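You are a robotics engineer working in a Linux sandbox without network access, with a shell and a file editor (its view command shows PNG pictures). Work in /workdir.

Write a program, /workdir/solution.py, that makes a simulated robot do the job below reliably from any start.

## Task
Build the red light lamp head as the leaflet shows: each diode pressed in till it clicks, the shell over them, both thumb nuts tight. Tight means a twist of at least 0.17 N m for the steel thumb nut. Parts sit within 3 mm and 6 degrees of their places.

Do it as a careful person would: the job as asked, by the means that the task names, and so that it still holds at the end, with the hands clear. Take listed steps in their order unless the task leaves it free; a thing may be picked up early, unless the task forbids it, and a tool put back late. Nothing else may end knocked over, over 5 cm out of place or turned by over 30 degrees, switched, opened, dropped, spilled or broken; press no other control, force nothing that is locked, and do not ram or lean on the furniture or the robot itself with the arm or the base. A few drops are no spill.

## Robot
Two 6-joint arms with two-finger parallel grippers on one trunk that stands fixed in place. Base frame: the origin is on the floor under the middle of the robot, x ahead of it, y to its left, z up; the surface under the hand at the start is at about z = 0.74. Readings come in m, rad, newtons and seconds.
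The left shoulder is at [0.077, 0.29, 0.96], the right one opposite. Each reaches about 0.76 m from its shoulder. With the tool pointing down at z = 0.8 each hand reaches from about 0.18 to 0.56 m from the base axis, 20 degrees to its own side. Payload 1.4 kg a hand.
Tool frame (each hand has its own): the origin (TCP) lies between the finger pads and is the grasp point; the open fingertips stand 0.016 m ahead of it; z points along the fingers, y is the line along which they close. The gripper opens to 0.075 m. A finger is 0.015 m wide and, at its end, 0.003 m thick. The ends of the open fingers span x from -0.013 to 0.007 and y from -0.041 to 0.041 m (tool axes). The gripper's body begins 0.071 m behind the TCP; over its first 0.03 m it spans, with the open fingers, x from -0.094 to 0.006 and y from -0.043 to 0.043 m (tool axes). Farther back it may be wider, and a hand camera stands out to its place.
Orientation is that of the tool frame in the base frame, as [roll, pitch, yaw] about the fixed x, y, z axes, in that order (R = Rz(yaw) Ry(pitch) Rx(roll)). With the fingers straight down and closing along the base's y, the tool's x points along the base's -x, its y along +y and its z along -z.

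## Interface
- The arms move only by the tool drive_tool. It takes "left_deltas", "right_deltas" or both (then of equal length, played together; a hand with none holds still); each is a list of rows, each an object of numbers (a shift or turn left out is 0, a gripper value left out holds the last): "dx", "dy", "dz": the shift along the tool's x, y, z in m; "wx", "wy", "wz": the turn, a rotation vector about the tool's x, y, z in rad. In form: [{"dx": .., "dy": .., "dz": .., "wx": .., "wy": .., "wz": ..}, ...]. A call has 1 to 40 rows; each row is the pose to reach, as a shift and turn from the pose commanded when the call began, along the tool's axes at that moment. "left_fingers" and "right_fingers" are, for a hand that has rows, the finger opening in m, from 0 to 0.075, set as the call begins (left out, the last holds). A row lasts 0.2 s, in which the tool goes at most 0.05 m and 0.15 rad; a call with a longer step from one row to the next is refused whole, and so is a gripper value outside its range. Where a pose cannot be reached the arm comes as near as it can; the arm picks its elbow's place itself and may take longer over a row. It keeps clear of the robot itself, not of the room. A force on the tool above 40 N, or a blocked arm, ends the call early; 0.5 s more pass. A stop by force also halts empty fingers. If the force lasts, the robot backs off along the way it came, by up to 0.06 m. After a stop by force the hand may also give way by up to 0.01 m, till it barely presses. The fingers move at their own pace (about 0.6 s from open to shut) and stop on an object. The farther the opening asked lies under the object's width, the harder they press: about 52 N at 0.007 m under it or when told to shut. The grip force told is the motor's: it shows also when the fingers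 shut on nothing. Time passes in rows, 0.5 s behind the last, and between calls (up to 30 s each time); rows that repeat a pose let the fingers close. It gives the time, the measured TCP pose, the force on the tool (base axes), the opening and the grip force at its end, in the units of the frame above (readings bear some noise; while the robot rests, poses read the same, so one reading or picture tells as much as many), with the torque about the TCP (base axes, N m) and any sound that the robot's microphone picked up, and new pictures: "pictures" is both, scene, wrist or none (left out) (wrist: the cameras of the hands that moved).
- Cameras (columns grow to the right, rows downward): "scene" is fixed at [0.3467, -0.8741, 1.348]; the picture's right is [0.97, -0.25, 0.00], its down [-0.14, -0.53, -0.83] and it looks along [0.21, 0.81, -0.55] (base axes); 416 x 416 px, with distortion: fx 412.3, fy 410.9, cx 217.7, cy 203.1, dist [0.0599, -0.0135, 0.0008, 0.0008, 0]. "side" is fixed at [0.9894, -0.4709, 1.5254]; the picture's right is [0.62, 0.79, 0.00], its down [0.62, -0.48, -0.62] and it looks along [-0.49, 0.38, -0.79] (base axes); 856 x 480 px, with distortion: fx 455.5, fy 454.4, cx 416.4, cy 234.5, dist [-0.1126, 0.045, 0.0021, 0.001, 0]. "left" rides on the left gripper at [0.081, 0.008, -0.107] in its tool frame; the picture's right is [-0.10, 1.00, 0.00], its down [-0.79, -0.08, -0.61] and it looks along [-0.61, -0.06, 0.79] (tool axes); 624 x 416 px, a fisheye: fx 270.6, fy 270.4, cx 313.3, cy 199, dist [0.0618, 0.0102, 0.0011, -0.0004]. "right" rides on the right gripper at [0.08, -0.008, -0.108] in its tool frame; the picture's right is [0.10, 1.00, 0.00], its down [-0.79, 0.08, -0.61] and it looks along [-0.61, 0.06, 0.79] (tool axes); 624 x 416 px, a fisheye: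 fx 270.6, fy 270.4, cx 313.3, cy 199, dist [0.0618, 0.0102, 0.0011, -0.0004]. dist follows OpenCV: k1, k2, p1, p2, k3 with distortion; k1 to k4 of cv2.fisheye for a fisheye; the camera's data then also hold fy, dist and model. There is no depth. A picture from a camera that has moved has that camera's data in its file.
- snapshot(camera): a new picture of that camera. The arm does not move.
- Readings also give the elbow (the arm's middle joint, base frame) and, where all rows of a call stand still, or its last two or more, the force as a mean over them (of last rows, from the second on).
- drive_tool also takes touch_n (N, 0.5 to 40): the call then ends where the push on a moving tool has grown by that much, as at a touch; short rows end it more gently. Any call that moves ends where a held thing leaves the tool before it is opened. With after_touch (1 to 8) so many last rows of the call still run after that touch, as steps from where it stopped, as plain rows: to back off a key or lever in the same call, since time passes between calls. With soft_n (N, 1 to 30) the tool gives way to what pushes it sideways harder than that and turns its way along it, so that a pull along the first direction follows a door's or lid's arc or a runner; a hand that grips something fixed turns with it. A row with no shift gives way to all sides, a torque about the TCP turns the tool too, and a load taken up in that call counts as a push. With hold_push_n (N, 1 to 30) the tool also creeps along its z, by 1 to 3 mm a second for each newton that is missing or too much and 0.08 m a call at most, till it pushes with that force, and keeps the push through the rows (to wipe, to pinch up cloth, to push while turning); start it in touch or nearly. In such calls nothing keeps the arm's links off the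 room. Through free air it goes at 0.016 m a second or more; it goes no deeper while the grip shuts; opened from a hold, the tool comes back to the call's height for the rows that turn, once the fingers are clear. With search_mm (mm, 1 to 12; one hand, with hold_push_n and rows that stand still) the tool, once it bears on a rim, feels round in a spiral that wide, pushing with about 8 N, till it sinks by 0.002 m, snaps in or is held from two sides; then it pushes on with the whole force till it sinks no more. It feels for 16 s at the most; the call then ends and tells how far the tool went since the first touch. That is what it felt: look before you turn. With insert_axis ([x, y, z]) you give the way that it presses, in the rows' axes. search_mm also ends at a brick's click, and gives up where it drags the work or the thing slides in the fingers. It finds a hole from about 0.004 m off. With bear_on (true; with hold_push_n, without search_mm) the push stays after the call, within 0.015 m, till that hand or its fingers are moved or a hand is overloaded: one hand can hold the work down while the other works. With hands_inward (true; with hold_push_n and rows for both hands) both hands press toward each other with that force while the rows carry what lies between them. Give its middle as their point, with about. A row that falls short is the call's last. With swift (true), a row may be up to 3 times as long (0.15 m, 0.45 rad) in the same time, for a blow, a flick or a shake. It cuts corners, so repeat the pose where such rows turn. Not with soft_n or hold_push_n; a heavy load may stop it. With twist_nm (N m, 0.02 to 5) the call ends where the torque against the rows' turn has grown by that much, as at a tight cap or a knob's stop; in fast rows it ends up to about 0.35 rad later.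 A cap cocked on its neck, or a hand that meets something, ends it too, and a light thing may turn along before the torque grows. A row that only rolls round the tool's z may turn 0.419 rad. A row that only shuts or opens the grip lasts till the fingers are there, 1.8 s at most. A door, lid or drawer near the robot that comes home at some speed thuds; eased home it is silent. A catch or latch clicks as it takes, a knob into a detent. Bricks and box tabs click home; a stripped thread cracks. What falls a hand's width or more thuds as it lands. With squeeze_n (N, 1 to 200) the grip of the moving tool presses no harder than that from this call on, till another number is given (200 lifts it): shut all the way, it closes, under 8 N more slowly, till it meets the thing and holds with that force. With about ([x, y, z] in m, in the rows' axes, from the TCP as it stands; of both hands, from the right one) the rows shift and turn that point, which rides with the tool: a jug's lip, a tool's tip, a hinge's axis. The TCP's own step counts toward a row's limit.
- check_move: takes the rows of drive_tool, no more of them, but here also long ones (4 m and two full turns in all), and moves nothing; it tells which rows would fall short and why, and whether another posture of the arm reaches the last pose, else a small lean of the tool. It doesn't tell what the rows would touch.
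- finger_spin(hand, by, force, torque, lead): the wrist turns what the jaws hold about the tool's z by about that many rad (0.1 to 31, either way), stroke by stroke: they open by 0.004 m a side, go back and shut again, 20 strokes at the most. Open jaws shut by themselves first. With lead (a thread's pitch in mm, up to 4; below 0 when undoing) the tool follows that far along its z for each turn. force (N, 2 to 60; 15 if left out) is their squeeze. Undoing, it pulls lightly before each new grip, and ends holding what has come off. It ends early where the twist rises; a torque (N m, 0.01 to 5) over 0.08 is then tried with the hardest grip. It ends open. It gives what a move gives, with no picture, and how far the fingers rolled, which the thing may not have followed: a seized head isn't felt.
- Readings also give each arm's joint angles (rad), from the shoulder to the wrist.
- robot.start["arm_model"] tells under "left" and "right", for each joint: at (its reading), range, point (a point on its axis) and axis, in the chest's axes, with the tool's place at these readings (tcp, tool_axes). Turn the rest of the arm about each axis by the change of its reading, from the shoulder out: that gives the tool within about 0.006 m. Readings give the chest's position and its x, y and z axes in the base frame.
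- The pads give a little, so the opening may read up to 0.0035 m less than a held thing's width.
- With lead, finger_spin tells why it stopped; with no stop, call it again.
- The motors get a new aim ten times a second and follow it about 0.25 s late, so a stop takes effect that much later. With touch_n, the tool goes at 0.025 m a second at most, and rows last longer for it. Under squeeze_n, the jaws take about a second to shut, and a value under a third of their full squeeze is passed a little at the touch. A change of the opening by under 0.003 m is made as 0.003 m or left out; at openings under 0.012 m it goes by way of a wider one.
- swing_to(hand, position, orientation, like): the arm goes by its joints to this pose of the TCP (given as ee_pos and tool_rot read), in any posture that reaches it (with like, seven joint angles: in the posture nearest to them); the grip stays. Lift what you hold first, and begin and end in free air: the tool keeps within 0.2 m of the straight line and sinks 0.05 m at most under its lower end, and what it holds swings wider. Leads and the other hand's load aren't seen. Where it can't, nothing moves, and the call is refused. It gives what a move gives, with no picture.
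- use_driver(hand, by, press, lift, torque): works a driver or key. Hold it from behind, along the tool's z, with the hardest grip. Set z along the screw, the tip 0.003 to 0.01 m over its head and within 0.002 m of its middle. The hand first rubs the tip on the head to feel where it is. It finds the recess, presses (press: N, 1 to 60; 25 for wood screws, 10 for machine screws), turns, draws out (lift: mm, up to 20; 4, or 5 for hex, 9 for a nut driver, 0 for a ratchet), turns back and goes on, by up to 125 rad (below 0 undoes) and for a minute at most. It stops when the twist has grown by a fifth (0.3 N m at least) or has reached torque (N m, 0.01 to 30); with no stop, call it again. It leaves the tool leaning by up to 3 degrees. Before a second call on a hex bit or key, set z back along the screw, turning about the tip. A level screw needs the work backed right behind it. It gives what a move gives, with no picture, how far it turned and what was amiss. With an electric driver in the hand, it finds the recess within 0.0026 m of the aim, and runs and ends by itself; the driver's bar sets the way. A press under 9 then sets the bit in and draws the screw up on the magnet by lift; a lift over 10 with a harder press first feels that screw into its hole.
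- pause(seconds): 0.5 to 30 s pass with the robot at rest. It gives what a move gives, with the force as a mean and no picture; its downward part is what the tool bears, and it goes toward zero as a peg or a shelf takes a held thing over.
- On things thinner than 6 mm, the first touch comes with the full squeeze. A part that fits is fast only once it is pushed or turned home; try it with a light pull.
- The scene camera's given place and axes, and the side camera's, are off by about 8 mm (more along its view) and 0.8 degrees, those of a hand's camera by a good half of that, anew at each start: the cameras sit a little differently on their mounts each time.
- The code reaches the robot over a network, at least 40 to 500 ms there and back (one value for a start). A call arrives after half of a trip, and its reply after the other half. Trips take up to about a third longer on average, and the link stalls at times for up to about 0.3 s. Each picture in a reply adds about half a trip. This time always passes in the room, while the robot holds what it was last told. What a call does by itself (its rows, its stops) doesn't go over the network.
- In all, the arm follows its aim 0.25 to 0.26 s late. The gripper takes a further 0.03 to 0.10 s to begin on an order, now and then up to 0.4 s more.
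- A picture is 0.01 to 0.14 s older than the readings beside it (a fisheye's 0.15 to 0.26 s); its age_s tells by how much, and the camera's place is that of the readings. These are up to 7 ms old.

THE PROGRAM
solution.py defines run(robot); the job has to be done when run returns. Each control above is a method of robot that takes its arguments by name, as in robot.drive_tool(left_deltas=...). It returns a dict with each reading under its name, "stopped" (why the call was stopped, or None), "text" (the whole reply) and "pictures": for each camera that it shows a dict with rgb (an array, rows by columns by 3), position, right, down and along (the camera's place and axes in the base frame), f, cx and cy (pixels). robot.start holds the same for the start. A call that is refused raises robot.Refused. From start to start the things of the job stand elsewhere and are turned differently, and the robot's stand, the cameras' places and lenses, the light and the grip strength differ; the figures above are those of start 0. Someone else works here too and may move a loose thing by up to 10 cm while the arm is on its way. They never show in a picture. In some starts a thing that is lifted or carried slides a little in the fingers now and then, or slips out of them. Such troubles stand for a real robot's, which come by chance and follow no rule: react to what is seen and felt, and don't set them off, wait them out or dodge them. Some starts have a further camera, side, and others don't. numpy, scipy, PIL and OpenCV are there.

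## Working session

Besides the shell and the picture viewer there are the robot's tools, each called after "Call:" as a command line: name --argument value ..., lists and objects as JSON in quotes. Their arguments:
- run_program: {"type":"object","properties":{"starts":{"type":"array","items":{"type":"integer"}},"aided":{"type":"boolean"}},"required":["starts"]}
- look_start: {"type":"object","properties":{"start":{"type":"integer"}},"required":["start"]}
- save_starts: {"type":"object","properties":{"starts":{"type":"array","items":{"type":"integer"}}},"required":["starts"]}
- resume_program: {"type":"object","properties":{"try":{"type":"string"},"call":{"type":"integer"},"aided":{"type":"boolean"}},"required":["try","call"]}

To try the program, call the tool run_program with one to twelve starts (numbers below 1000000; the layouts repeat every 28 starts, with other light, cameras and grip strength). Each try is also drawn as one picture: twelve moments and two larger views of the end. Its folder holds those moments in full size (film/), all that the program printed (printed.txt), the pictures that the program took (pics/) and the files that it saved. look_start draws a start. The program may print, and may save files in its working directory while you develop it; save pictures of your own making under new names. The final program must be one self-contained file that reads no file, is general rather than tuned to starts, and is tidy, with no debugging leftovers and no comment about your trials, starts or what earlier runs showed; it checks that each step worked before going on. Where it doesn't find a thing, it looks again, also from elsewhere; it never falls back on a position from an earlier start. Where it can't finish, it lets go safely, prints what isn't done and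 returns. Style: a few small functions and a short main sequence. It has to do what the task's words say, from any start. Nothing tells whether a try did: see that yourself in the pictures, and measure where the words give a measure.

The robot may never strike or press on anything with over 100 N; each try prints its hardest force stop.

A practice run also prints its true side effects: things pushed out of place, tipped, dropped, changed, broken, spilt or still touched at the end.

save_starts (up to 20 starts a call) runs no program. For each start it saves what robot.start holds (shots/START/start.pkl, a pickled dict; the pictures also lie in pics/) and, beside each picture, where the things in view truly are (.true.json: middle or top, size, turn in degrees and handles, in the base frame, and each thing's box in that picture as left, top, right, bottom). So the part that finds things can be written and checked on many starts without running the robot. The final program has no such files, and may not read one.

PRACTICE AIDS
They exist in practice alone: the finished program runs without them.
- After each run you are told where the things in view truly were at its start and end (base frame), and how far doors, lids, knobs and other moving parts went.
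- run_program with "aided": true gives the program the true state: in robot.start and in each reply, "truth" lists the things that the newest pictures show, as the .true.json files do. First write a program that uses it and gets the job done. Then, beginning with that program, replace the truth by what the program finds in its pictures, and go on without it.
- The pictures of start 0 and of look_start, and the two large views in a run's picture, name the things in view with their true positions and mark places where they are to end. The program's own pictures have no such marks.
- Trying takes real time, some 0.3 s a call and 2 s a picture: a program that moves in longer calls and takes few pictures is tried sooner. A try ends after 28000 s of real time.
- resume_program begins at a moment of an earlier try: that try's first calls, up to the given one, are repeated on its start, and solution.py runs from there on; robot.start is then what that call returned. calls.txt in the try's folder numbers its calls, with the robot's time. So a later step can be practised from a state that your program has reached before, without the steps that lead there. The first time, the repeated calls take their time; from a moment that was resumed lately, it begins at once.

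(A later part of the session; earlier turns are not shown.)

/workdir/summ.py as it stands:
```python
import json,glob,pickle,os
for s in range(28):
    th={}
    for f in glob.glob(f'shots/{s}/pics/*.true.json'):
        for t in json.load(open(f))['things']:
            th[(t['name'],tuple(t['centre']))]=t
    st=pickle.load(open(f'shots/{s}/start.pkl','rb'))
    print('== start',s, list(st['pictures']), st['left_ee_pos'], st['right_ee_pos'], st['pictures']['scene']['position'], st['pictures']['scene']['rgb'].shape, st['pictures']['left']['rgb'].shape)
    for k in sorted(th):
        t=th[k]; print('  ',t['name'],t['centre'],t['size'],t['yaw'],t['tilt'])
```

```bash
cd /workdir/dev && cat sinkv.py fit.py diodev.py partsv.py
```

```text
from cam import *

# ---------------------------------------------------------------- the heat sink in pictures

BOARD_TOP, BOARD_THICK, BOARD_HALF = 0.0275, 0.008, np.array([0.095, 0.028])
SOCKETS = np.array([[(i - 1.5) * 0.033, (j - 0.5) * 0.027, BOARD_TOP] for i in range(4) for j in range(2)])


def ring_score(image, step):
    x = np.arange(-round(0.011 / step), round(0.011 / step) + 1) * step
    r = np.hypot(*np.meshgrid(x, x))
    band = lambda mid: np.exp(-((r - mid) / 0.001) ** 2) / np.exp(-((r - mid) / 0.001) ** 2).sum()
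    return cv2.filter2D(image[..., 0] - image[..., 2], -1, band(0.007) - 0.6 * band(0.0098) - 0.4 * band(0.0043))


def greenness(rgb):
    return (rgb[..., 1] - rgb[..., 0]) / (rgb[..., 1] + rgb[..., 0] + 20)


def green(rgb):
    return np.clip((greenness(rgb) + 0.03) * 10, 0, 1) * (rgb[..., 1] > rgb[..., 2])


def match_sink(view, S):
    """Slides and turns the board's pattern over the picture; gives the best place near S."""
    step, best = 0.001, (-np.inf, S)
    image, seen = view.map(plane(S, BOARD_TOP, (0.135, 0.075), step))
    green = np.where(seen, np.clip((greenness(image) + 0.06) * 12, -1, 1), 0).astype(np.float32)
    rings = np.clip(cv2.dilate(ring_score(image, step), np.ones((3, 3))) / 40, 0, 1).astype(np.float32)
    X, Y = np.meshgrid(np.arange(-105, 106) * step, np.arange(-45, 46) * step)
    for R in turn(rad(np.arange(-8, 9, 2))):
        u, v = X * R[0, 0] + Y * R[1, 0], X * R[0, 1] + Y * R[1, 1]
        board = ((abs(u) < BOARD_HALF[0]) & (abs(v) < BOARD_HALF[1])).astype(np.float32)
        score = cv2.matchTemplate(green, board / board.sum(), cv2.TM_CCORR)
        for x, y, _ in np.round(SOCKETS @ R.T / step).astype(int):
            score += rings[45 + y:106 + y, 105 + x:166 + x] / 12
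        y, x = np.unravel_index(score.argmax(), score.shape)
        if score[y, x] > best[0]:
            best = score[y, x], S @ pose([(x - 30) * step, (y - 30) * step, 0], R)
    return best[1]


def sink_marks(view, S, empty, span):
    """Model points of rings and board edges, the pixels where they show, and the pixel directions they fix."""
    step = 0.0005
    score, n = ring_score(view.map(plane(S, BOARD_TOP, (0.07, 0.035), step))[0], step), round(span / step)
    marks = []
    for c in SOCKETS[empty]:
        x0, y0 = np.round((c[:2] + [0.07, 0.035]) / step).astype(int)
        patch = score[y0 - n:y0 + n + 1, x0 - n:x0 + n + 1]
        y, x = np.unravel_index(patch.argmax(), patch.shape)
        if not (0 < x < 2 * n and 0 < y < 2 * n):
            continue
        at = np.array([(x0 - n + peak(patch[y])) * step - 0.07, (y0 - n + peak(patch[:, x])) * step - 0.035, BOARD_TOP])
        rgb = view.sample(view.pixels(apply(S, at + [circle(24, 0.007), circle(24, 0.0098)])))
        gold = rgb[..., 0] - rgb[..., 2]
        lead = gold[0] - gold[1]
        if np.median(lead) > 15 and lead.min() > 0.35 * np.median(lead):
            marks += [(c, view.pixels(apply(S, at)), d, 0.15) for d in np.eye(2)]
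    eye, offsets = apply(inv(S), view.eye), np.arange(-span - 0.002, span + 0.00201, 0.00025)
    for axis, sign in ((0, 1), (0, -1), (1, 1), (1, -1)):
        out, along = sign * np.eye(3)[axis], np.eye(3)[1 - axis]
        beyond = sign * eye[axis] - BOARD_HALF[axis]
        if abs(beyond) < 0.01:
            continue
        base = out * BOARD_HALF[axis] + UP * (BOARD_TOP - BOARD_THICK * (beyond > 0))
        points = base + np.linspace(-0.92, 0.92, (8, 24)[axis])[:, None] * along * BOARD_HALF[1 - axis]
        uv, tangent = view.pixels(apply(S, points)), view.pixels(apply(S, points + along * 0.001))
        normal = unit(tangent - uv) @ [[0, 1], [-1, 0]]
        normal *= np.sign(np.sum(normal * (view.pixels(apply(S, points + out * 0.001)) - uv), -1))[:, None]
        scale = view.f[0] / np.linalg.norm(points - eye, axis=1)
        lines = uv[:, None] + (scale[:, None] * offsets)[..., None] * normal[:, None]
        rgb = view.sample(lines)
        slope = cv2.GaussianBlur(rgb[..., 0], (0, 1), 1.5)
        slope = slope[:, 2:] - slope[:, :-2]
        k = peak(slope[:, 6:-6])
        for i, at in enumerate(k + 7):
            inner, outer = rgb[i, int(at) - 6], rgb[i, min(int(at) + 7, len(offsets) - 1)]
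            if greenness(inner) > -0.03 and greenness(inner) - greenness(outer) > 0.1 and outer[0] - inner[0] > 20 and inner.sum() > 20:
                marks.append((points[i], uv[i] + normal[i] * scale[i] * (offsets[0] + at * 0.00025), normal[i], 0.6))
    return [np.array(m) for m in zip(*(mark for mark in marks if view.shows(mark[1][None])[0]))]


def track_sink(view, S, empty=slice(None), slack=(0.01, 0.01, 0.01, 0.03, 0.03, 0.03), rings=4):
    """The sink's pose as this picture shows it, with the weight (root information) of that finding, or None."""
    S = match_sink(view, S)
    x = np.zeros(6)
    for span in (0.004, 0.002, 0.0015):
        marks = sink_marks(view, S @ twist(x), empty, span)
        if not marks or len(marks[0]) < 12:
            return None
        P, uv, normal, sigma = marks
        miss = lambda x: np.r_[np.sum((view.pixels(apply(S @ twist(x), P)) - uv) * normal, -1) / sigma, x / slack]
        x, left, J = gauss_newton(miss, x, 5, 2)
    good = abs(left[:-6]) < 3
    if good.sum() < 20 or good.mean() < 0.7 or np.sum(good & (sigma < 0.3)) < 2 * rings:
        return None
    J = J[:-6]
    return S @ twist(x), np.linalg.cholesky(J.T @ J + 1e-3 * np.eye(6)).T
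from room import *

# ---------------------------------------------------------------- fitting a thing's outline to pictures

# What may change in a fit: shifts along and turns about the base's x, y, z.
FREE, ON_TABLE, UPRIGHT, LEVEL = np.ones(6), np.array([1, 1, 0, 0, 0, 1]), np.array([1, 1, 1, 0, 0, 0]), np.array([1, 1, 1, 0, 0, 1])


def outline(view, P, count):
    """Points along the outline of a convex body as the view shows it, their pixels and the outward normals there."""
    local = (P - view.eye) @ view.T[:3, :3]
    hull = P[cv2.convexHull((local[:, :2] / np.maximum(local[:, 2:], 0.01)).astype(np.float32), returnPoints=False)[:, 0]]
    sides = np.roll(hull, -1, 0) - hull
    ends = np.cumsum(norm(np.cross(sides, unit(hull - view.eye))))
    at = np.interp((np.arange(count) + 0.5) / count * ends[-1], np.r_[0, ends], np.arange(len(ends) + 1))
    k = at.astype(int)
    Q = hull[k] + sides[k] * (at - k)[:, None]
    uv = view.pixels(Q)
    return Q, uv, unit(view.pixels(Q + 0.001 * sides[k]) - uv) @ [[0, -1], [1, 0]]


def find_edges(view, uv, normal, span, shade):
    """How far out from these pixels a shade falls most steeply, and how plainly (0 to 1)."""
    offsets = np.arange(-round(span * 2) - 3, round(span * 2) + 4) / 2
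    lines = uv[:, None] + offsets[:, None] * normal[:, None]
    rgb = view.sample(lines)
    inner, outer = (rgb[:, :-5] + rgb[:, 1:-4]) / 2, (rgb[:, 5:] + rgb[:, 4:-1]) / 2
    fall = shade(inner - outer)
    k = peak(fall * np.exp(-0.5 * ((offsets[2:-3] + 0.25) / (span + 1)) ** 2))
    plain = np.take_along_axis(fall / (20 + (inner + outer).mean(-1) / 2), k.round().astype(int)[:, None], 1)[:, 0]
    return offsets[2] + 0.25 + k / 2, np.clip(plain * 2.5, 0, 1) * view.shows(lines).all(1)


def fit_outline(views, parts, T, free, spans, slides=0):
    """Moves a thing onto its outlines in the views, each of which may have slid by some pixels.

    Each part is a convex body: its points, the shade that is high inside it, and how many edge points to seek.
    The spans tell in mm how far each round seeks the edges. Gives the match (0 to 1), the pose and the slides.
    """
    slides = np.zeros((len(views), 2)) + slides
    prior = np.diag(1 / np.r_[[3.] * 3, [0.15] * 3, [1.2] * slides.size] ** 2)
    for span in spans:
        rows = []
        for k, view in enumerate(views):
            for points, shade, count in parts:
                Q, uv, normal = outline(view, apply(T, points), count)
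                found, plain = find_edges(view, uv + slides[k], normal, span * MM * view.f[0] / norm(Q.mean(0) - view.eye), shade)
                slope = np.einsum('inj,nj->ni', view.pixels(Q + 0.01 * MM * np.eye(3)[:, None]) - uv, normal) * 100
                rows.append(np.c_[found + normal @ slides[k], plain, view.shows(uv), np.c_[slope, np.cross(Q - T[:3, 3], slope) / MM] * free,
                                  np.kron(np.eye(len(views))[k], normal)])
        rows = np.vstack(rows)
        miss, plain, seen, J, left = *rows.T[:3], rows[:, 3:], rows[:, 0]
        for soft in (span, span / 2, 0.6):
            weight = plain / (1 + (left / soft) ** 2)
            x = np.linalg.solve(J.T * weight @ J + prior, J.T * weight @ miss)
            left = miss - J @ x
        T, slides = pose(T[:3, 3] + x[:3] * MM, rot(x[3:6]) @ T[:3, :3]), x[6:].reshape(-1, 2)
    return plain @ np.exp(-(left / 0.8) ** 2) / max(seen.sum(), 0.7 * len(seen) / len(views)), T, slides


def align(view, parts, T):
    """How well a thing shows in a view near its pose, and that pose shifted to just where the view shows it."""
    match, _, slides = fit_outline([view], parts, T, np.zeros(6), (4, 3, 2, 1.5))
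    steps = np.diag([1, 1, 0.6]) * MM
    return match, shifted(T, np.linalg.lstsq((view.pixels(T[:3, 3] + steps) - view.pixels(T[:3, 3])).T, slides[0], rcond=None)[0] @ steps)
from fit import *

# ---------------------------------------------------------------- diodes in pictures

# A diode's frame lies in the middle of its length, with z from the pin to the lens.
HEAD = np.concatenate([circle(24, r * MM, z * MM) for z, r in ((-5.4, 7.85), (8.2, 7.85), (10.2, 6.7), (11.8, 4.3), (12.5, 1))])
BALL = np.concatenate([circle(16, np.cos(a), np.sin(a)) for a in np.linspace(-1.4, 1.4, 9)]) * 0.009
HEAD_MIDDLE, HALF_LENGTH, RADIUS = 0.003, 0.0125, 0.008
SHADES = {'red': lambda rgb: (rgb[..., 0] - 1.6 * rgb[..., 1]) / 1.5, 'black': lambda rgb: -(rgb[..., 0] + rgb[..., 1]) / 2}


def diode_pose(head, axis):
    """The pose of a diode with the middle of its head at a point."""
    x = unit(np.cross(axis, [0.01, 0.02, 1]))
    return pose(head - axis * HEAD_MIDDLE, np.stack([x, np.cross(axis, x), axis], -1))


def head_parts(colour):
    return [(HEAD, SHADES[colour], 40)]


def pin_evidence(views, T):
    """Above zero where gold shows at the pin's place, below where the pin should be in plain view and is not."""
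    pin = apply(T, np.r_[circle(6, 1.5 * MM, -8 * MM), circle(6, 1.2 * MM, -10.5 * MM)])
    votes = []
    for view in views:
        rgb, seen = view.map(pin)
        gold = np.clip(((rgb[:, 1] - rgb[:, 2]) / (rgb.sum(1) + 30) - 0.12) * 20, -0.5, 1)
        sight = unit(view.eye - T[:3, 3]) @ T[:3, 2]
        votes.append(np.mean(gold * seen) * (sight < 0.6))
    return np.mean(votes)


def diode_starts(head, on_tray):
    """The ways in which a diode may rest, with what is free in each."""
    starts = [(diode_pose(head, UP), UPRIGHT), (diode_pose(head, -UP), UPRIGHT)]
    if not on_tray:
        return starts + [(diode_pose(np.r_[head[:2], TABLE + RADIUS], axis), LEVEL) for axis in circle(12)]
    return starts + [(diode_pose(head, axis), FREE) for axis in np.r_[circle(12), circle(8, 0.6, 0.8), circle(8, 0.8, -0.6)]]


def fit_diode(views, head, colour, on_tray):
    """How well the diode whose head is near a point matches the views, and its pose."""
    def fitted(T, free, spans, slides):
        match, T, slides = fit_outline(views, head_parts(colour), T, free, spans, slides)
        return match + 0.2 * pin_evidence(views, T) + 0.03 * (free is UPRIGHT), T, free, slides

    _, ball, slides = fit_outline(views, [(BALL, SHADES[colour], 40)], pose(head), UPRIGHT, (6, 5, 4))
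    rough = sorted((fitted(T, free, (3, 2), slides) for T, free in diode_starts(ball[:3, 3], on_tray)), key=lambda f: -f[0])
    match, T = max((fitted(T, free, (2, 1.5, 1.5, 1), slides) for _, T, free, slides in rough[:5]), key=lambda f: f[0])[:2]
    return match, diode_pose(apply(T, UP * HEAD_MIDDLE), UP if T[2, 2] > np.cos(rad(12)) else T[:3, 2])


def disc(radius):
    return cv2.getStructuringElement(cv2.MORPH_ELLIPSE, (2 * radius + 1,) * 2)


def peaks(score, least, apart):
    """Indices of the highest places of a map, best first, none within some cells of a better one."""
    score, found = score.copy(), []
    while score.max() > least and len(found) < 20:
        found.append(np.unravel_index(score.argmax(), score.shape))
        cv2.circle(score, tuple(map(int, found[-1][::-1])), apart, 0, -1)
    return found


def spot_diodes(views, around, reach, things):
    """The places and colours of the dark or red lumps of a diode's size that the views show."""
    scores, reds, planes = [], [], [plane(on_table(*around), z, reach, 2 * MM) for z in (0.008, 0.013, 0.018, 0.022)]
    for P in planes:
        lumps, red, count = 0, 0, 0
        for view in views:
            rgb, seen = view.map(P)
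            redness = np.clip((rgb[..., 0] - 1.8 * rgb[..., 1]) / 40, 0, 1)
            dark = cv2.medianBlur(0.5 * redness - np.log(rgb[..., 1] + 10), 3)
            lump = cv2.morphologyEx(dark, cv2.MORPH_OPEN, disc(2)) - cv2.morphologyEx(np.where(seen, dark, -5), cv2.MORPH_OPEN, disc(7))
            weight = cv2.erode(seen.astype(np.float32), disc(3)) * np.clip((0.4 - norm(P - view.eye)) / 0.1, 0, 1) * (unit(view.eye - P)[..., 2] > 0.45)
            lumps, red, count = lumps + np.clip(lump, 0, 1) * weight, red + redness * weight, count + weight
        scores.append(cv2.GaussianBlur(lumps / (count + 0.2), (0, 0), 1.5))
        reds.append(cv2.GaussianBlur(red / (count + 0.01), (0, 0), 1.5))
    level = np.argmax(scores, 0)
    spots = [(planes[level[k]][k], 'red' if reds[level[k]][k] > 0.3 else 'black') for k in peaks(np.max(scores, 0), 0.33, 7)]
    others = [t for t in things if t.kind in ('sink', 'shell', 'nut')]
    return [(p, colour) for p, colour in spots if 0.18 < p[0] < LEAFLET_X and all(t.distance(p[None]) > 0.005 for t in others)]


def find_diodes(views, around, reach, things):
    found, trays = [], [t for t in things if t.kind in ('tray', 'dish')]
    for p, colour in spot_diodes(views, around, reach, things):
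        showing = [view for view in views if view.map(p + circle(4, 0.008))[1].all() and norm(view.eye - p) < 0.4]
        if showing:
            found.append((*fit_diode(showing, p, colour, any(t.distance(p[None]) < 0.02 for t in trays)), colour, len(showing)))
    diodes = []
    for match, T, colour, count in sorted(found, key=lambda f: -f[0] - 0.1 * min(f[3], 3)):
        head = apply(T, UP * HEAD_MIDDLE)
        if match > 0.55 and TABLE < head[2] < TABLE + 0.032 and all(norm(apply(d.T, UP * HEAD_MIDDLE) - head) > 0.012 for d in diodes):
            diodes.append(Thing('diode', T, colour))
            diodes[-1].match = match  #dbg
    return diodes
from diodev import *

# ---------------------------------------------------------------- the trays, the shell and the nuts in pictures

SHELL_HALF, NUT_HALF, NUT_RADIUS, FLOOR = 0.007, 0.007, 0.0123, 0.004
STUDS = np.array([[-0.078, 0, 0.054], [0.078, 0, 0.054]])
HOLDER = np.array([(x, y, 13) for x in (-69, -23, 23, 69) for y in (-23, 23)]) * MM


def grey(rgb):
    return rgb[..., 2] - 0.75 * rgb[..., 0]


def bright(rgb):
    return rgb.mean(-1)


def dark(rgb):
    return -rgb.mean(-1)


def holes(middles, radius):
    return [(middle + circle(16, radius), dark, 10) for middle in middles]


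def top_edge(kind, shade):
    return Thing(kind, None).corners()[24:48], shade, 80


PARTS = {'tray': [top_edge('tray', bright)] + holes(HOLDER, 0.004),
         'dish': [top_edge('dish', lambda rgb: 2 * grey(rgb))],
         'shell': [top_edge('shell', bright)] + holes(SOCKETS * [1, 1, 0] + UP * SHELL_HALF, 0.0092) + holes(STUDS * [1, 1, 0] + UP * SHELL_HALF, 0.0034),
         'nut': [(circle(16, 0.0027, NUT_HALF), dark, 16)]}


def find_tray(views, kind, around):
    """The grey tray of the diodes or the blue one of the shell, in a list that is empty if it does not show."""
    patch = lambda rgb: np.clip(grey(rgb) / (rgb[..., 0] + 20) * 8 + 0.2, 0, 1)
    score, T = find_rectangle(views, patch, np.array(SOLIDS[kind][0][1:3]) * MM, 0.01, around, (0.03, 0.1))
    match, T, _ = fit_outline(views, PARTS[kind], T, ON_TABLE, (6, 4, 3, 2))
    say(kind, '%.2f %.2f' % (score, match), T[:2, 3] * 1e3)  #dbg
    return [Thing(kind, T)] * int(score > 0.4 and match > 0.25)


def find_shell(views, around):
    white = lambda rgb: np.clip((rgb.min(-1) / (np.percentile(rgb.min(-1), 98.5) + 1) - 0.6) * 5, 0, 1)
    T = find_rectangle(views, white, BOARD_HALF, FLOOR + 2 * SHELL_HALF, around, (0.05, 0.1))[1]
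    match, T, _ = fit_outline(views, PARTS['shell'], shifted(T, UP * (FLOOR + SHELL_HALF)), LEVEL, (6, 4, 3, 2, 1.5))
    say('shell %.2f' % match, T[:3, 3] * 1e3)  #dbg
    return [Thing('shell', T)] * int(match > 0.45)


def find_nuts(views, around, reach, things):
    """The nuts that the views show, each by the dark hole in its even top."""
    planes, scores = [plane(on_table(*around), z + 2 * NUT_HALF, reach, MM) for z in (0, FLOOR)], []
    for P in planes:
        dots, count = 0, 0
        for view in views:
            rgb, seen = view.map(P)
            light = cv2.GaussianBlur(np.log(bright(rgb) + 15), (0, 0), 1)
            ring = cv2.circle(np.zeros((15, 15), np.uint8), (7, 7), 7, 1)
            weight = cv2.erode(seen.astype(np.float32), disc(8)) * np.clip((0.38 - norm(P - view.eye)) / 0.1, 0, 1) * (unit(view.eye - P)[..., 2] > 0.5)
            dots, count = dots + cv2.dilate(np.clip(cv2.erode(light, ring) - light, 0, 0.6), disc(1)) * weight, count + weight
        scores.append(cv2.GaussianBlur(dots / (count + 0.2), (0, 0), 1))
    nuts, others = [], [t for t in things if t.kind in ('sink', 'shell', 'tray')]
    for k in peaks(np.max(scores, 0), 0.25, 20):
        p = planes[np.argmax(scores, 0)[k]][k] - UP * NUT_HALF
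        if p[0] < LEAFLET_X - 0.015 and all(t.distance(p[None]) > 0.009 for t in others):
            showing = [view for view in views if view.map(p + circle(4, 0.006, NUT_HALF))[1].all()] or views
            match, T, _ = fit_outline(showing, PARTS['nut'], pose(p), UPRIGHT, (3, 2, 1.5, 1))
            say('nut %.2f %.2f' % (np.max(scores, 0)[k], match), T[:3, 3] * 1e3)  #dbg
            nuts += [Thing('nut', T)] * int(match > 0.45)
    return nuts
```

```bash
cd /workdir/dev && cat model.py calib.py; cat mk.sh; python3 ../summ.py | head -80
```

```text
from room import *

# ---------------------------------------------------------------- the arms' geometry and its calibration

def read_pose(reply, side):
    return pose(reply[side + '_ee_pos'], Rotation.from_euler('xyz', reply[side + '_tool_rot']).as_matrix())


class Chain:
    """Forward and inverse kinematics of one arm."""
    UPPER, FORE, WRIST, REACH_OUT = 0.264, np.array([0.245, 0.06]), 0.074, 0.02
    TOOL = np.array([0.044, 0, 0.1662])
    FLIP = np.diag([-1., 1, -1])

    def __init__(self, start, side):
        model = start['arm_model'][side]
        self.sign = 1 if side == 'left' else -1
        self.range = np.delete(np.array(model['range']), 2, 0)
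        self.base = np.array(start['chest position']) + np.array(model['point'][0]) * [1, 1, 0]

    def frames(self, q):
        """Points on the joints' axes, the axes, and the tool's pose."""
        s = self.sign
        R1 = rot([0, 0, -s * q[0]])
        shoulder = self.base + R1[:, 0] * self.REACH_OUT
        elbow = shoulder + R1 @ [np.sin(q[1]), 0, np.cos(q[1])] * self.UPPER
        wrist = elbow + R1 @ rot([0, q[1] + q[2] - np.pi / 2, 0]) @ [self.FORE[0], 0, self.FORE[1]]
        R4 = R1 @ rot([0, q[1] + q[2] + q[3] - np.pi, 0])
        hub = wrist - R4[:, 2] * self.WRIST
        R6 = R4 @ rot([s * (q[4] - np.pi / 2), 0, 0]) @ rot([0, 0, s * q[5]]) @ self.FLIP
        points = np.array([self.base, shoulder, elbow, wrist, hub, hub])
        axes = np.array([-s * UP, R1[:, 1], R1[:, 1], R1[:, 1], s * R4[:, 0], -s * R6[:, 2]])
        return points, axes, pose(hub + R6 @ self.TOOL, R6)

    def fk(self, q):
        return self.frames(q)[2]

    def solve(self, T):
        """Joint angles for poses (..., 4, 4), and how far the elbow stays from straight (negative: out of reach)."""
        s, R = self.sign, T[..., :3, :3]
        hub = T[..., :3, 3] - R @ self.TOOL - self.base
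        yaw = np.arctan2(hub[..., 1], hub[..., 0])
        c, n = np.cos(yaw)[..., None], np.sin(yaw)[..., None]
        M = R @ self.FLIP
        M0, M1, M2 = c * M[..., 0, :] + n * M[..., 1, :], c * M[..., 1, :] - n * M[..., 0, :], M[..., 2, :]
        pitch = np.arctan2(M0[..., 2], M2[..., 2])
        swing, roll = -np.arcsin(np.clip(M1[..., 2], -1, 1)), np.arctan2(M1[..., 0], M1[..., 1])
        x = np.hypot(hub[..., 0], hub[..., 1]) - self.REACH_OUT + self.WRIST * np.sin(pitch)
        z = hub[..., 2] + self.WRIST * np.cos(pitch)
        fore = np.hypot(*self.FORE)
        cos = (x * x + z * z - self.UPPER ** 2 - fore ** 2) / (2 * self.UPPER * fore)
        bend = np.arccos(np.clip(cos, -1, 1))
        q2 = np.arctan2(x, z) - np.arctan2(fore * np.sin(bend), self.UPPER + fore * np.cos(bend))
        q3 = bend + np.arctan2(self.FORE[1], self.FORE[0])
        q = np.stack([-s * yaw, q2, q3, pitch + np.pi - q2 - q3, np.pi / 2 + s * swing, s * roll], -1)
        return q, np.where(cos < 1, bend - 0.2, 1 - cos - 0.2)


def finger_outline(opening):
    """Points on the outline of the fingertips as their own camera sees it, with the outline's direction and side."""
    corners = np.array([[6.5, 7, -8], [6.5, 2.7, 16], [6.5, 0, 16], [-4.7, 0, 16], [-22.9, 0.3, -4]]) / 1000 + [0, opening / 2, 0]
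    rows = [((a + t * (b - a)) * [1, s, 1], unit(b - a) * [1, s, 1], s) for s in (-1, 1)
            for a, b, n in zip(corners, corners[1:], (8, 2, 5, 6)) for t in np.linspace(0.2, 0.8, n)]
    return [np.array(column) for column in zip(*rows)]


def find_fingers(views, mount, opening):
    """Points of the fingers' outline, the pixels where they show, and the outline's normals there."""
    view, grey = views[0], np.percentile([v.rgb.mean(-1) for v in views], 70, axis=0).astype(np.float32)
    P, along, side = finger_outline(opening)

    def outline(shift):
        Q = apply(inv(mount @ pose(shift)), P)
        uv = view.lens(Q)
        return uv, unit(view.lens(Q + 1e-4 * along @ mount[:3, :3]) - uv) @ [[0, 1], [-1, 0]] * side[:, None]

    slides, best = np.stack(np.meshgrid(np.arange(-26, 27), np.arange(-26, 27)), -1).reshape(-1, 1, 2), (-np.inf, None)
    for depth in np.arange(-0.015, 0.0151, 0.003):
        uv, normal = outline([0, 0, depth])
        score = (view.sample(uv + slides + 1.5 * normal, grey) - view.sample(uv + slides - 1.2 * normal, grey)).sum(1)
        best = max(best, (score.max(), [*(-slides[score.argmax(), 0] * 0.148 / view.f), depth]))
    shift, offsets = best[1], np.arange(-3, 3.1, 0.25)
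    for _ in range(3):
        uv, normal = outline(shift)
        lines = cv2.GaussianBlur(view.sample(uv[:, None] + offsets[:, None] * normal[:, None], grey), (0, 1), 2)
        found = uv + normal * (offsets[0] + 0.25 * (peak(lines[:, 2:] - lines[:, :-2]) + 1))[:, None]
        shift = gauss_newton(lambda x: np.sum((outline(x)[0] - found) * normal, 1), shift, 3, 0.4)[0]
    return P, found, normal


class ArmModel:
    """Where the fingers and the camera truly are for given joint readings.

    Its unknowns x: the joints' zeros (6), the camera's seat (6), the joints' give (4), the shoulder's place and lean (5).
    """
    MASSES = np.array([1.47, 0.98, 0.47, 0.4, 0.7])
    GUESS = np.r_[np.zeros(12), 0.0006, 0.0016, 0.007, 0.012, np.zeros(5)]
    SPREAD = np.r_[[0.03] * 6, [0.004] * 3, [0.006] * 3, 0.0003, 0.0004, 0.0015, 0.003, 0.012, 0.004, 0.005, 0.006, 0.012]
    PLAY = np.array([0.0016, 0.0004, 0, 0, 0.0004, 0])

    def __init__(self, start, side):
        self.chain, self.x, self.lens = Chain(start, side), self.GUESS.copy(), View(start['pictures'][side])
        self.nominal_mount = inv(read_pose(start, side)) @ self.lens.T
        self.fingers, self.sightings = None, []

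    def load(self, q):
        """The torque of the arm's weight at joints 2 to 5."""
        P, A, T = self.chain.frames(q)
        centres = np.r_[(P[1:4] + P[2:5]) / 2, P[4:5], apply(T, [[-0.035, 0, -0.09]])]
        return np.array([9.81 * self.MASSES[j - 1:] @ (centres[j - 1:] - P[j]) @ np.cross(A[j], UP) for j in range(1, 5)])

    def bend(self, load, x):
        return x[:6] + np.r_[0, x[12:16] * load, 0]

    def shoulder(self, x):
        return pose(self.chain.base) @ twist(np.r_[x[16:21], 0]) @ pose(-self.chain.base)

    def tool(self, q):
        return self.shoulder(self.x) @ self.chain.fk(q + self.bend(self.load(q), self.x))

    def mount(self, x=None):
        return self.nominal_mount @ twist((self.x if x is None else x)[6:12])

    def joints(self, T):
        """The joint readings at which the tool truly is at T."""
        q = self.chain.solve(inv(self.shoulder(self.x)) @ T)[0]
        return q - self.bend(self.load(q - self.x[:6]), self.x)

    def room(self, T):
        """How far poses (..., 4, 4) stay from the joints' limits; negative where they are out of reach."""
        q, stretch = self.chain.solve(inv(self.shoulder(self.x)) @ T)
        q = q - self.x[:6]
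        return np.minimum(stretch - self.x[2], np.minimum(q - self.chain.range[:, 0], self.chain.range[:, 1] - q).min(-1))

    def note_sink(self, q, seen, weight, place):
        """Keeps the sink's pose in the camera's frame, as seen at joint readings q, for the calibration."""
        axes = self.chain.frames(q)
        camera = axes[2] @ self.nominal_mount @ seen
        play = np.vstack([camera[:3, :3].T @ np.cross(axes[1], camera[:3, 3] - axes[0]).T, camera[:3, :3].T @ axes[1].T])
        spread = np.linalg.inv(weight.T @ weight) * 3 + play @ play.T * 0.0007 ** 2 + np.diag([0.0002] * 3 + [0.001] * 3) ** 2
        self.sightings.append((q, self.load(q), inv(seen), np.linalg.inv(np.linalg.cholesky(spread)), place))

    def misses(self, x, places):
        mount, back = self.mount(x), inv(self.shoulder(x))
        rows = [W @ untwist(unseen @ inv(self.chain.fk(q + self.bend(load, x)) @ mount) @ back @ places[k]) for q, load, unseen, W, k in self.sightings]
        if self.fingers:
            P, uv, normal = self.fingers
            rows.append(np.sum((self.lens.lens(apply(inv(mount), P)) - uv) * normal, 1) / 0.4)
        return np.concatenate(rows + [(x - self.GUESS) / self.SPREAD])


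def calibrate(models, places):
    """Fits the arms' errors and the places where the sink stood to all sightings of it."""
    n = len(ArmModel.GUESS)
    first = np.ravel([[S[0, 3], S[1, 3], yaw_of(S)] for S in places])
    stands = lambda x: on_table(*x[n * len(models):].reshape(-1, 3).T)
    misses = lambda x: np.concatenate([m.misses(x[n * k:n * k + n], stands(x)) for k, m in enumerate(models)] + [x[n * len(models):] - first])
    x = gauss_newton(misses, np.concatenate([m.x for m in models] + [first]), 3, 3)[0]
    for k, m in enumerate(models):
        m.x = x[n * k:n * k + n]
    return list(stands(x))
from arm import *

# ---------------------------------------------------------------- step 1: find the heat sink, and calibrate on it

def spot_sink(views):
    """The sink's rough place in whichever pictures show it."""
    found = [find_rectangle([view], green, BOARD_HALF, BOARD_TOP, (0.45, -0.1), (0.2, 0.3)) for view in views]
    found = [S for score, S in sorted(found, key=lambda f: -f[0]) if score > 0.45]
    return min(found, key=lambda S: sum(norm(S[:3, 3] - other[:3, 3]) for other in found), default=None)


def calibration_poses(arm, S, count):
    """Poses as unlike as may be from which the hand's camera sees the sink, well above the table."""
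    heading, tilt, roll = (np.random.uniform(-1, 1, (6000, 3)) * [2.6, 0.9, 0.25]).T
    T = pose(S[:3, 3] + np.random.uniform([-0.22, -0.16, 0.095], [0.06, 0.16, 0.17], (6000, 3)),
             facing(heading, tilt) @ rot(np.outer(roll, [1, 0, 0])))
    camera = T @ arm.model.nominal_mount
    hand, seen = apply(T, np.r_[BODY, [[0, 0, 0]]]), apply(inv(camera), apply(S, SOCKETS))
    good = (arm.model.room(T) > 0.1) & (hand[..., 2].min(1) > TABLE + 0.09) & (hand[..., 0].max(1) < 0.6) \
        & (norm(seen).max(1) < 0.32) & (abs(arm.model.lens.lens(seen) - [312, 95]) < [170, 70]).all((1, 2)) \
        & (unit(camera[:, :3, 3] - S[:3, 3])[:, 2] > 0.45)
    found, chosen = arm.chain.solve(T[good])[0], [arm.q]
    for _ in range(min(count, len(found))):
        chosen.append(found[norm((found[:, None] - chosen) * [2, 2, 1.5, 1, 1, 0.6]).min(1).argmax()])
    return [arm.chain.fk(q) for q in sorted(chosen[1:], key=lambda q: q[5])]


def sight_sink(arm, S, count):
    views = []
    for T in calibration_poses(arm, S, count):
        arm.travel(T, fingers=OPEN)
        views.append(arm.look())
    return views


def note_sightings(arm, views, S, place, within):
    """Keeps for the calibration what the views show of the sink near S; gives how many showed it."""
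    before = len(arm.model.sightings)
    for view in views:
        view.T = arm.model.tool(view.q) @ arm.model.mount()
        rough = find_rectangle([view], green, BOARD_HALF, BOARD_TOP, S[:2, 3], (0.04, 0.04))[1] if within > 0.02 else S
        found = track_sink(view, nearer_twin(rough, S))
        if found and norm(found[0][:3, 3] - S[:3, 3]) < within and norm(untwist(inv(S) @ found[0])[3:]) < 5 * within:
            arm.model.note_sink(view.q, inv(view.T) @ found[0], found[1], place)
    return len(arm.model.sightings) - before


def calibrate_arms(robot, arms, sink):
    """Finds the sink, and from many pictures of it how the hands and their cameras truly stand."""
    models = [arm.model for arm in arms]
    for _ in range(4):
        for arm in arms:
            arm.park()
            arm.model.x = ArmModel.GUESS.copy()
        S = spot_sink([View(robot.snapshot(camera=name)['pictures'][name]) for name in robot.start['pictures'] if name in ('scene', 'side')]
                      + [arm.look() for arm in arms])
        if S is None:
            continue
        sink.T, views = S, []
        for arm in arms:
            views.append(sight_sink(arm, S, 8))
            arm.model.fingers = find_fingers(views[-1], arm.model.nominal_mount, arm.opening)
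            arm.park()
        for within in (0.07, 0.012, 0.004):
            for model in models:
                model.sightings = []
            counts = [note_sightings(arm, own, sink.T, 0, within) for arm, own in zip(arms, views)]
            sink.T, = calibrate(models, [sink.T])
        say('cal', counts, [m.misses(m.x, [sink.T]).std().round(2) for m in models], sink.T[:2, 3] * 1e3, np.degrees(yaw_of(sink.T)))  #dbg
        if min(counts) >= 6 and max(model.misses(model.x, [sink.T]).std() for model in models) < 1.6:
            return
    raise Stuck('the heat sink was not found')
#!/bin/bash
# mk.sh files... ; FINAL=1 strips the debugging lines
cd /workdir/dev
for f in "$@"; do grep -v '^from [a-z_]* import \*' $f | sed '/./,$!d'; echo; echo; done > /tmp/all.py
if [ -n "$FINAL" ]; then grep -v '#dbg' /tmp/all.py | sed -e :a -e '/^\n*$/{$d;N;ba' -e '}' > ../solution.py; else cp /tmp/all.py ../solution.py; fi
python3 -m py_compile ../solution.py && echo built $(wc -l < ../solution.py)Traceback (most recent call last):
  File "/workdir/dev/../summ.py", line 7, in <module>
    st=pickle.load(open(f'shots/{s}/start.pkl','rb'))
                   ~~~~^^^^^^^^^^^^^^^^^^^^^^^^^^^^^
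FileNotFoundError: [Errno 2] No such file or directory: 'shots/0/start.pkl'
```

View /workdir/start0/pics/000_side.png

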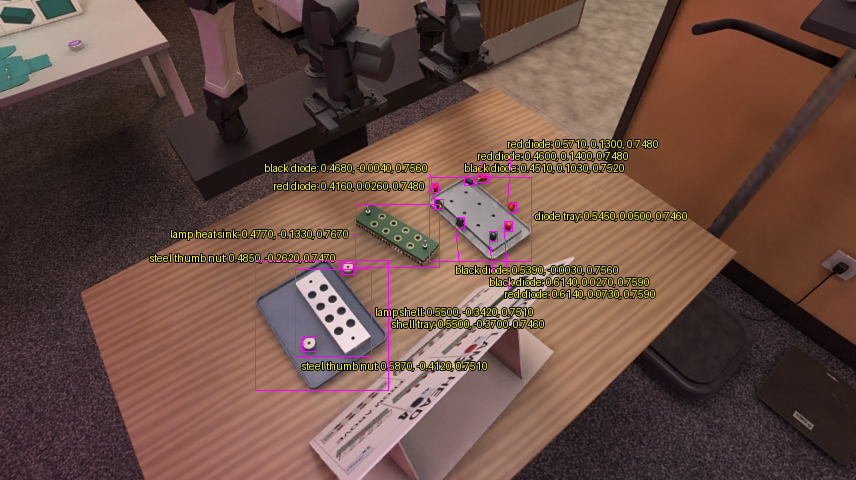

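```bash
cd /workdir && cat summ.py; python3 summ.py | cut -c1-260 | head -70
```

```text
import json,glob,pickle,os
for s in range(28):
    th={}
    for f in glob.glob(f'shots/{s}/pics/*.true.json'):
        for t in json.load(open(f))['things']:
            th[(t['name'],tuple(t['centre']))]=t
    st=pickle.load(open(f'shots/{s}/start.pkl','rb'))
    print('== start',s, list(st['pictures']), st['left_ee_pos'], st['right_ee_pos'], st['pictures']['scene']['position'], st['pictures']['scene']['rgb'].shape, st['pictures']['left']['rgb'].shape)
    for k in sorted(th):
        t=th[k]; print('  ',t['name'],t['centre'],t['size'],t['yaw'],t['tilt'])
== start 0 ['scene', 'right', 'left', 'side'] [0.3128, 0.1172, 0.9669] [0.3025, -0.1419, 0.9667] [ 0.3467 -0.8741  1.348 ] (416, 416, 3) (416, 624, 3)
   black diode [0.451, 0.103, 0.752] [0.016, 0.016, 0.025] -85.0 90
   black diode [0.468, -0.004, 0.756] [0.016, 0.016, 0.025] -147.0 91
   black diode [0.539, -0.003, 0.756] [0.016, 0.016, 0.025] 38.0 35
   black diode [0.614, 0.027, 0.759] [0.016, 0.016, 0.025] -90.0 0
   diode tray [0.545, 0.05, 0.746] [0.13, 0.22, 0.013] -90.0 0
   lamp heat sink [0.477, -0.133, 0.767] [0.19, 0.056, 0.054] 15.0 0
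   lamp shell [0.55, -0.342, 0.751] [0.19, 0.056, 0.014] 0.0 0
   red diode [0.416, 0.026, 0.748] [0.016, 0.016, 0.025] -159.0 90
   red diode [0.46, 0.14, 0.748] [0.016, 0.016, 0.025] 74.0 90
   red diode [0.571, 0.13, 0.748] [0.016, 0.016, 0.025] -66.0 90
   red diode [0.614, 0.073, 0.759] [0.016, 0.016, 0.025] -90.0 0
   shell tray [0.55, -0.37, 0.746] [0.17, 0.23, 0.012] -90.0 0
   steel thumb nut [0.485, -0.262, 0.747] [0.025, 0.024, 0.014] -152.0 0
   steel thumb nut [0.587, -0.412, 0.751] [0.025, 0.024, 0.014] 17.0 0
== start 1 ['scene', 'right', 'left', 'side'] [0.316, 0.1098, 0.967] [0.3083, -0.1248, 0.9888] [ 0.1202 -0.9261  1.7121] (416, 416, 3) (416, 624, 3)
   black diode [0.509, 0.105, 0.755] [0.016, 0.016, 0.025] -121.0 38
   black diode [0.526, -0.004, 0.752] [0.016, 0.016, 0.025] -88.0 90
   black diode [0.569, 0.103, 0.756] [0.016, 0.016, 0.025] -39.0 35
   black diode [0.614, 0.027, 0.759] [0.016, 0.016, 0.025] -90.0 0
   diode tray [0.545, 0.05, 0.746] [0.13, 0.22, 0.013] -90.0 0
   lamp heat sink [0.516, -0.133, 0.767] [0.19, 0.056, 0.054] -31.0 0
   lamp shell [0.547, -0.343, 0.751] [0.19, 0.056, 0.014] 1.0 0
   red diode [0.448, 0.102, 0.755] [0.016, 0.016, 0.025] 128.0 89
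   red diode [0.473, -0.003, 0.756] [0.016, 0.016, 0.025] 177.0 34
   red diode [0.569, -0.002, 0.756] [0.016, 0.016, 0.025] -95.0 28
   red diode [0.614, 0.073, 0.759] [0.016, 0.016, 0.025] -90.0 0
   shell tray [0.548, -0.371, 0.746] [0.17, 0.23, 0.012] -89.0 0
   steel thumb nut [0.508, -0.417, 0.751] [0.025, 0.024, 0.014] -89.0 0
   steel thumb nut [0.588, -0.416, 0.751] [0.025, 0.024, 0.014] -89.0 0
== start 2 ['scene', 'right', 'left', 'side'] [0.2938, 0.1585, 1.0144] [0.3234, -0.087, 0.9667] [ 0.8169 -0.478   1.4663] (416, 416, 3) (416, 624, 3)
   black diode [0.395, 0.14, 0.756] [0.016, 0.016, 0.025] -48.0 28
   black diode [0.396, 0.19, 0.756] [0.016, 0.016, 0.025] -83.0 25
   black diode [0.44, 0.097, 0.752] [0.016, 0.016, 0.025] -92.0 90
   black diode [0.564, 0.127, 0.759] [0.016, 0.016, 0.025] -90.0 0
   diode tray [0.495, 0.15, 0.746] [0.13, 0.22, 0.013] -90.0 0
   lamp heat sink [0.468, -0.046, 0.767] [0.19, 0.056, 0.054] 172.0 0
   lamp shell [0.5, -0.242, 0.751] [0.19, 0.056, 0.014] 0.0 0
   red diode [0.498, 0.203, 0.756] [0.016, 0.016, 0.025] -118.0 35
   red diode [0.501, 0.097, 0.756] [0.016, 0.016, 0.025] -147.0 31
   red diode [0.552, 0.24, 0.748] [0.016, 0.016, 0.025] -170.0 90
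   red diode [0.564, 0.173, 0.759] [0.016, 0.016, 0.025] -90.0 0
   shell tray [0.5, -0.27, 0.746] [0.17, 0.23, 0.012] -90.0 0
   steel thumb nut [0.534, -0.15, 0.747] [0.025, 0.024, 0.014] 61.0 0
   steel thumb nut [0.54, -0.316, 0.751] [0.025, 0.024, 0.014] -90.0 0
== start 3 ['scene', 'right', 'left', 'side'] [0.3027, 0.2548, 0.9666] [0.2628, -0.0749, 0.9904] [ 0.1498 -0.9538  1.5787] (416, 416, 3) (416, 624, 3)
   black diode [0.307, 0.113, 0.748] [0.016, 0.016, 0.025] -126.0 90
   black diode [0.362, 0.208, 0.748] [0.016, 0.016, 0.025] 178.0 90
   black diode [0.533, 0.23, 0.748] [0.016, 0.016, 0.025] -72.0 90
   black diode [0.564, 0.127, 0.759] [0.016, 0.016, 0.025] -90.0 0
   diode tray [0.495, 0.15, 0.746] [0.13, 0.22, 0.013] -90.0 0
   lamp heat sink [0.465, -0.046, 0.767] [0.19, 0.056, 0.054] -134.0 0
   lamp shell [0.494, -0.232, 0.751] [0.19, 0.056, 0.014] 6.0 0
   red diode [0.396, 0.17, 0.756] [0.016, 0.016, 0.025] 48.0 25
   red diode [0.462, 0.095, 0.755] [0.016, 0.016, 0.025] -68.0 37
   red diode [0.518, 0.127, 0.759] [0.016, 0.016, 0.025] -90.0 0
   red diode [0.564, 0.173, 0.759] [0.016, 0.016, 0.025] -90.0 0
   shell tray [0.497, -0.26, 0.746] [0.17, 0.23, 0.012] -84.0 0
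   steel thumb nut [0.415, -0.303, 0.751] [0.025, 0.024, 0.014] 164.0 0
   steel thumb nut [0.568, -0.282, 0.751] [0.025, 0.024, 0.014] -164.0 0
== start 4 ['scene', 'right', 'left', 'side'] [0.2644, 0.4548, 0.9661] [0.3139, -0.1148, 0.9667] [ 0.1142 -0.902   1.7463] (416, 416, 3) (416, 624, 3)
   black diode [0.411, -0.003, 0.756] [0.016, 0.016, 0.025] 172.0 34
   black diode [0.472, 0.073, 0.759] [0.016, 0.016, 0.025] -90.0 0
   black diode [0.498, 0.14, 0.748] [0.016, 0.016, 0.025] 1.0 90
   black diode [0.564, 0.027, 0.759] [0.016, 0.016, 0.025] -90.0 0
   diode tray [0.495, 0.05, 0.746] [0.13, 0.22, 0.013] -90.0 0
   lamp heat sink [0.467, -0.141, 0.767] [0.19, 0.056, 0.054] 34.0 0
   lamp shell [0.497, -0.325, 0.751] [0.19, 0.056, 0.014] -1.0 0
   red diode [0.395, 0.139, 0.748] [0.016, 0.016, 0.025] 36.0 90
   red diode [0.518, -0.003, 0.752] [0.016, 0.016, 0.025] 90.0 90Traceback (most recent call last):
  File "/workdir/summ.py", line 10, in <module>
    t=th[k]; print('  ',t['name'],t['centre'],t['size'],t['yaw'],t['tilt'])
             ~~~~~^^^^^^^^^^^^^^^^^^^^^^^^^^^^^^^^^^^^^^^^^^^^^^^^^^^^^^^^^
BrokenPipeError: [Errno 32] Broken pipe
```

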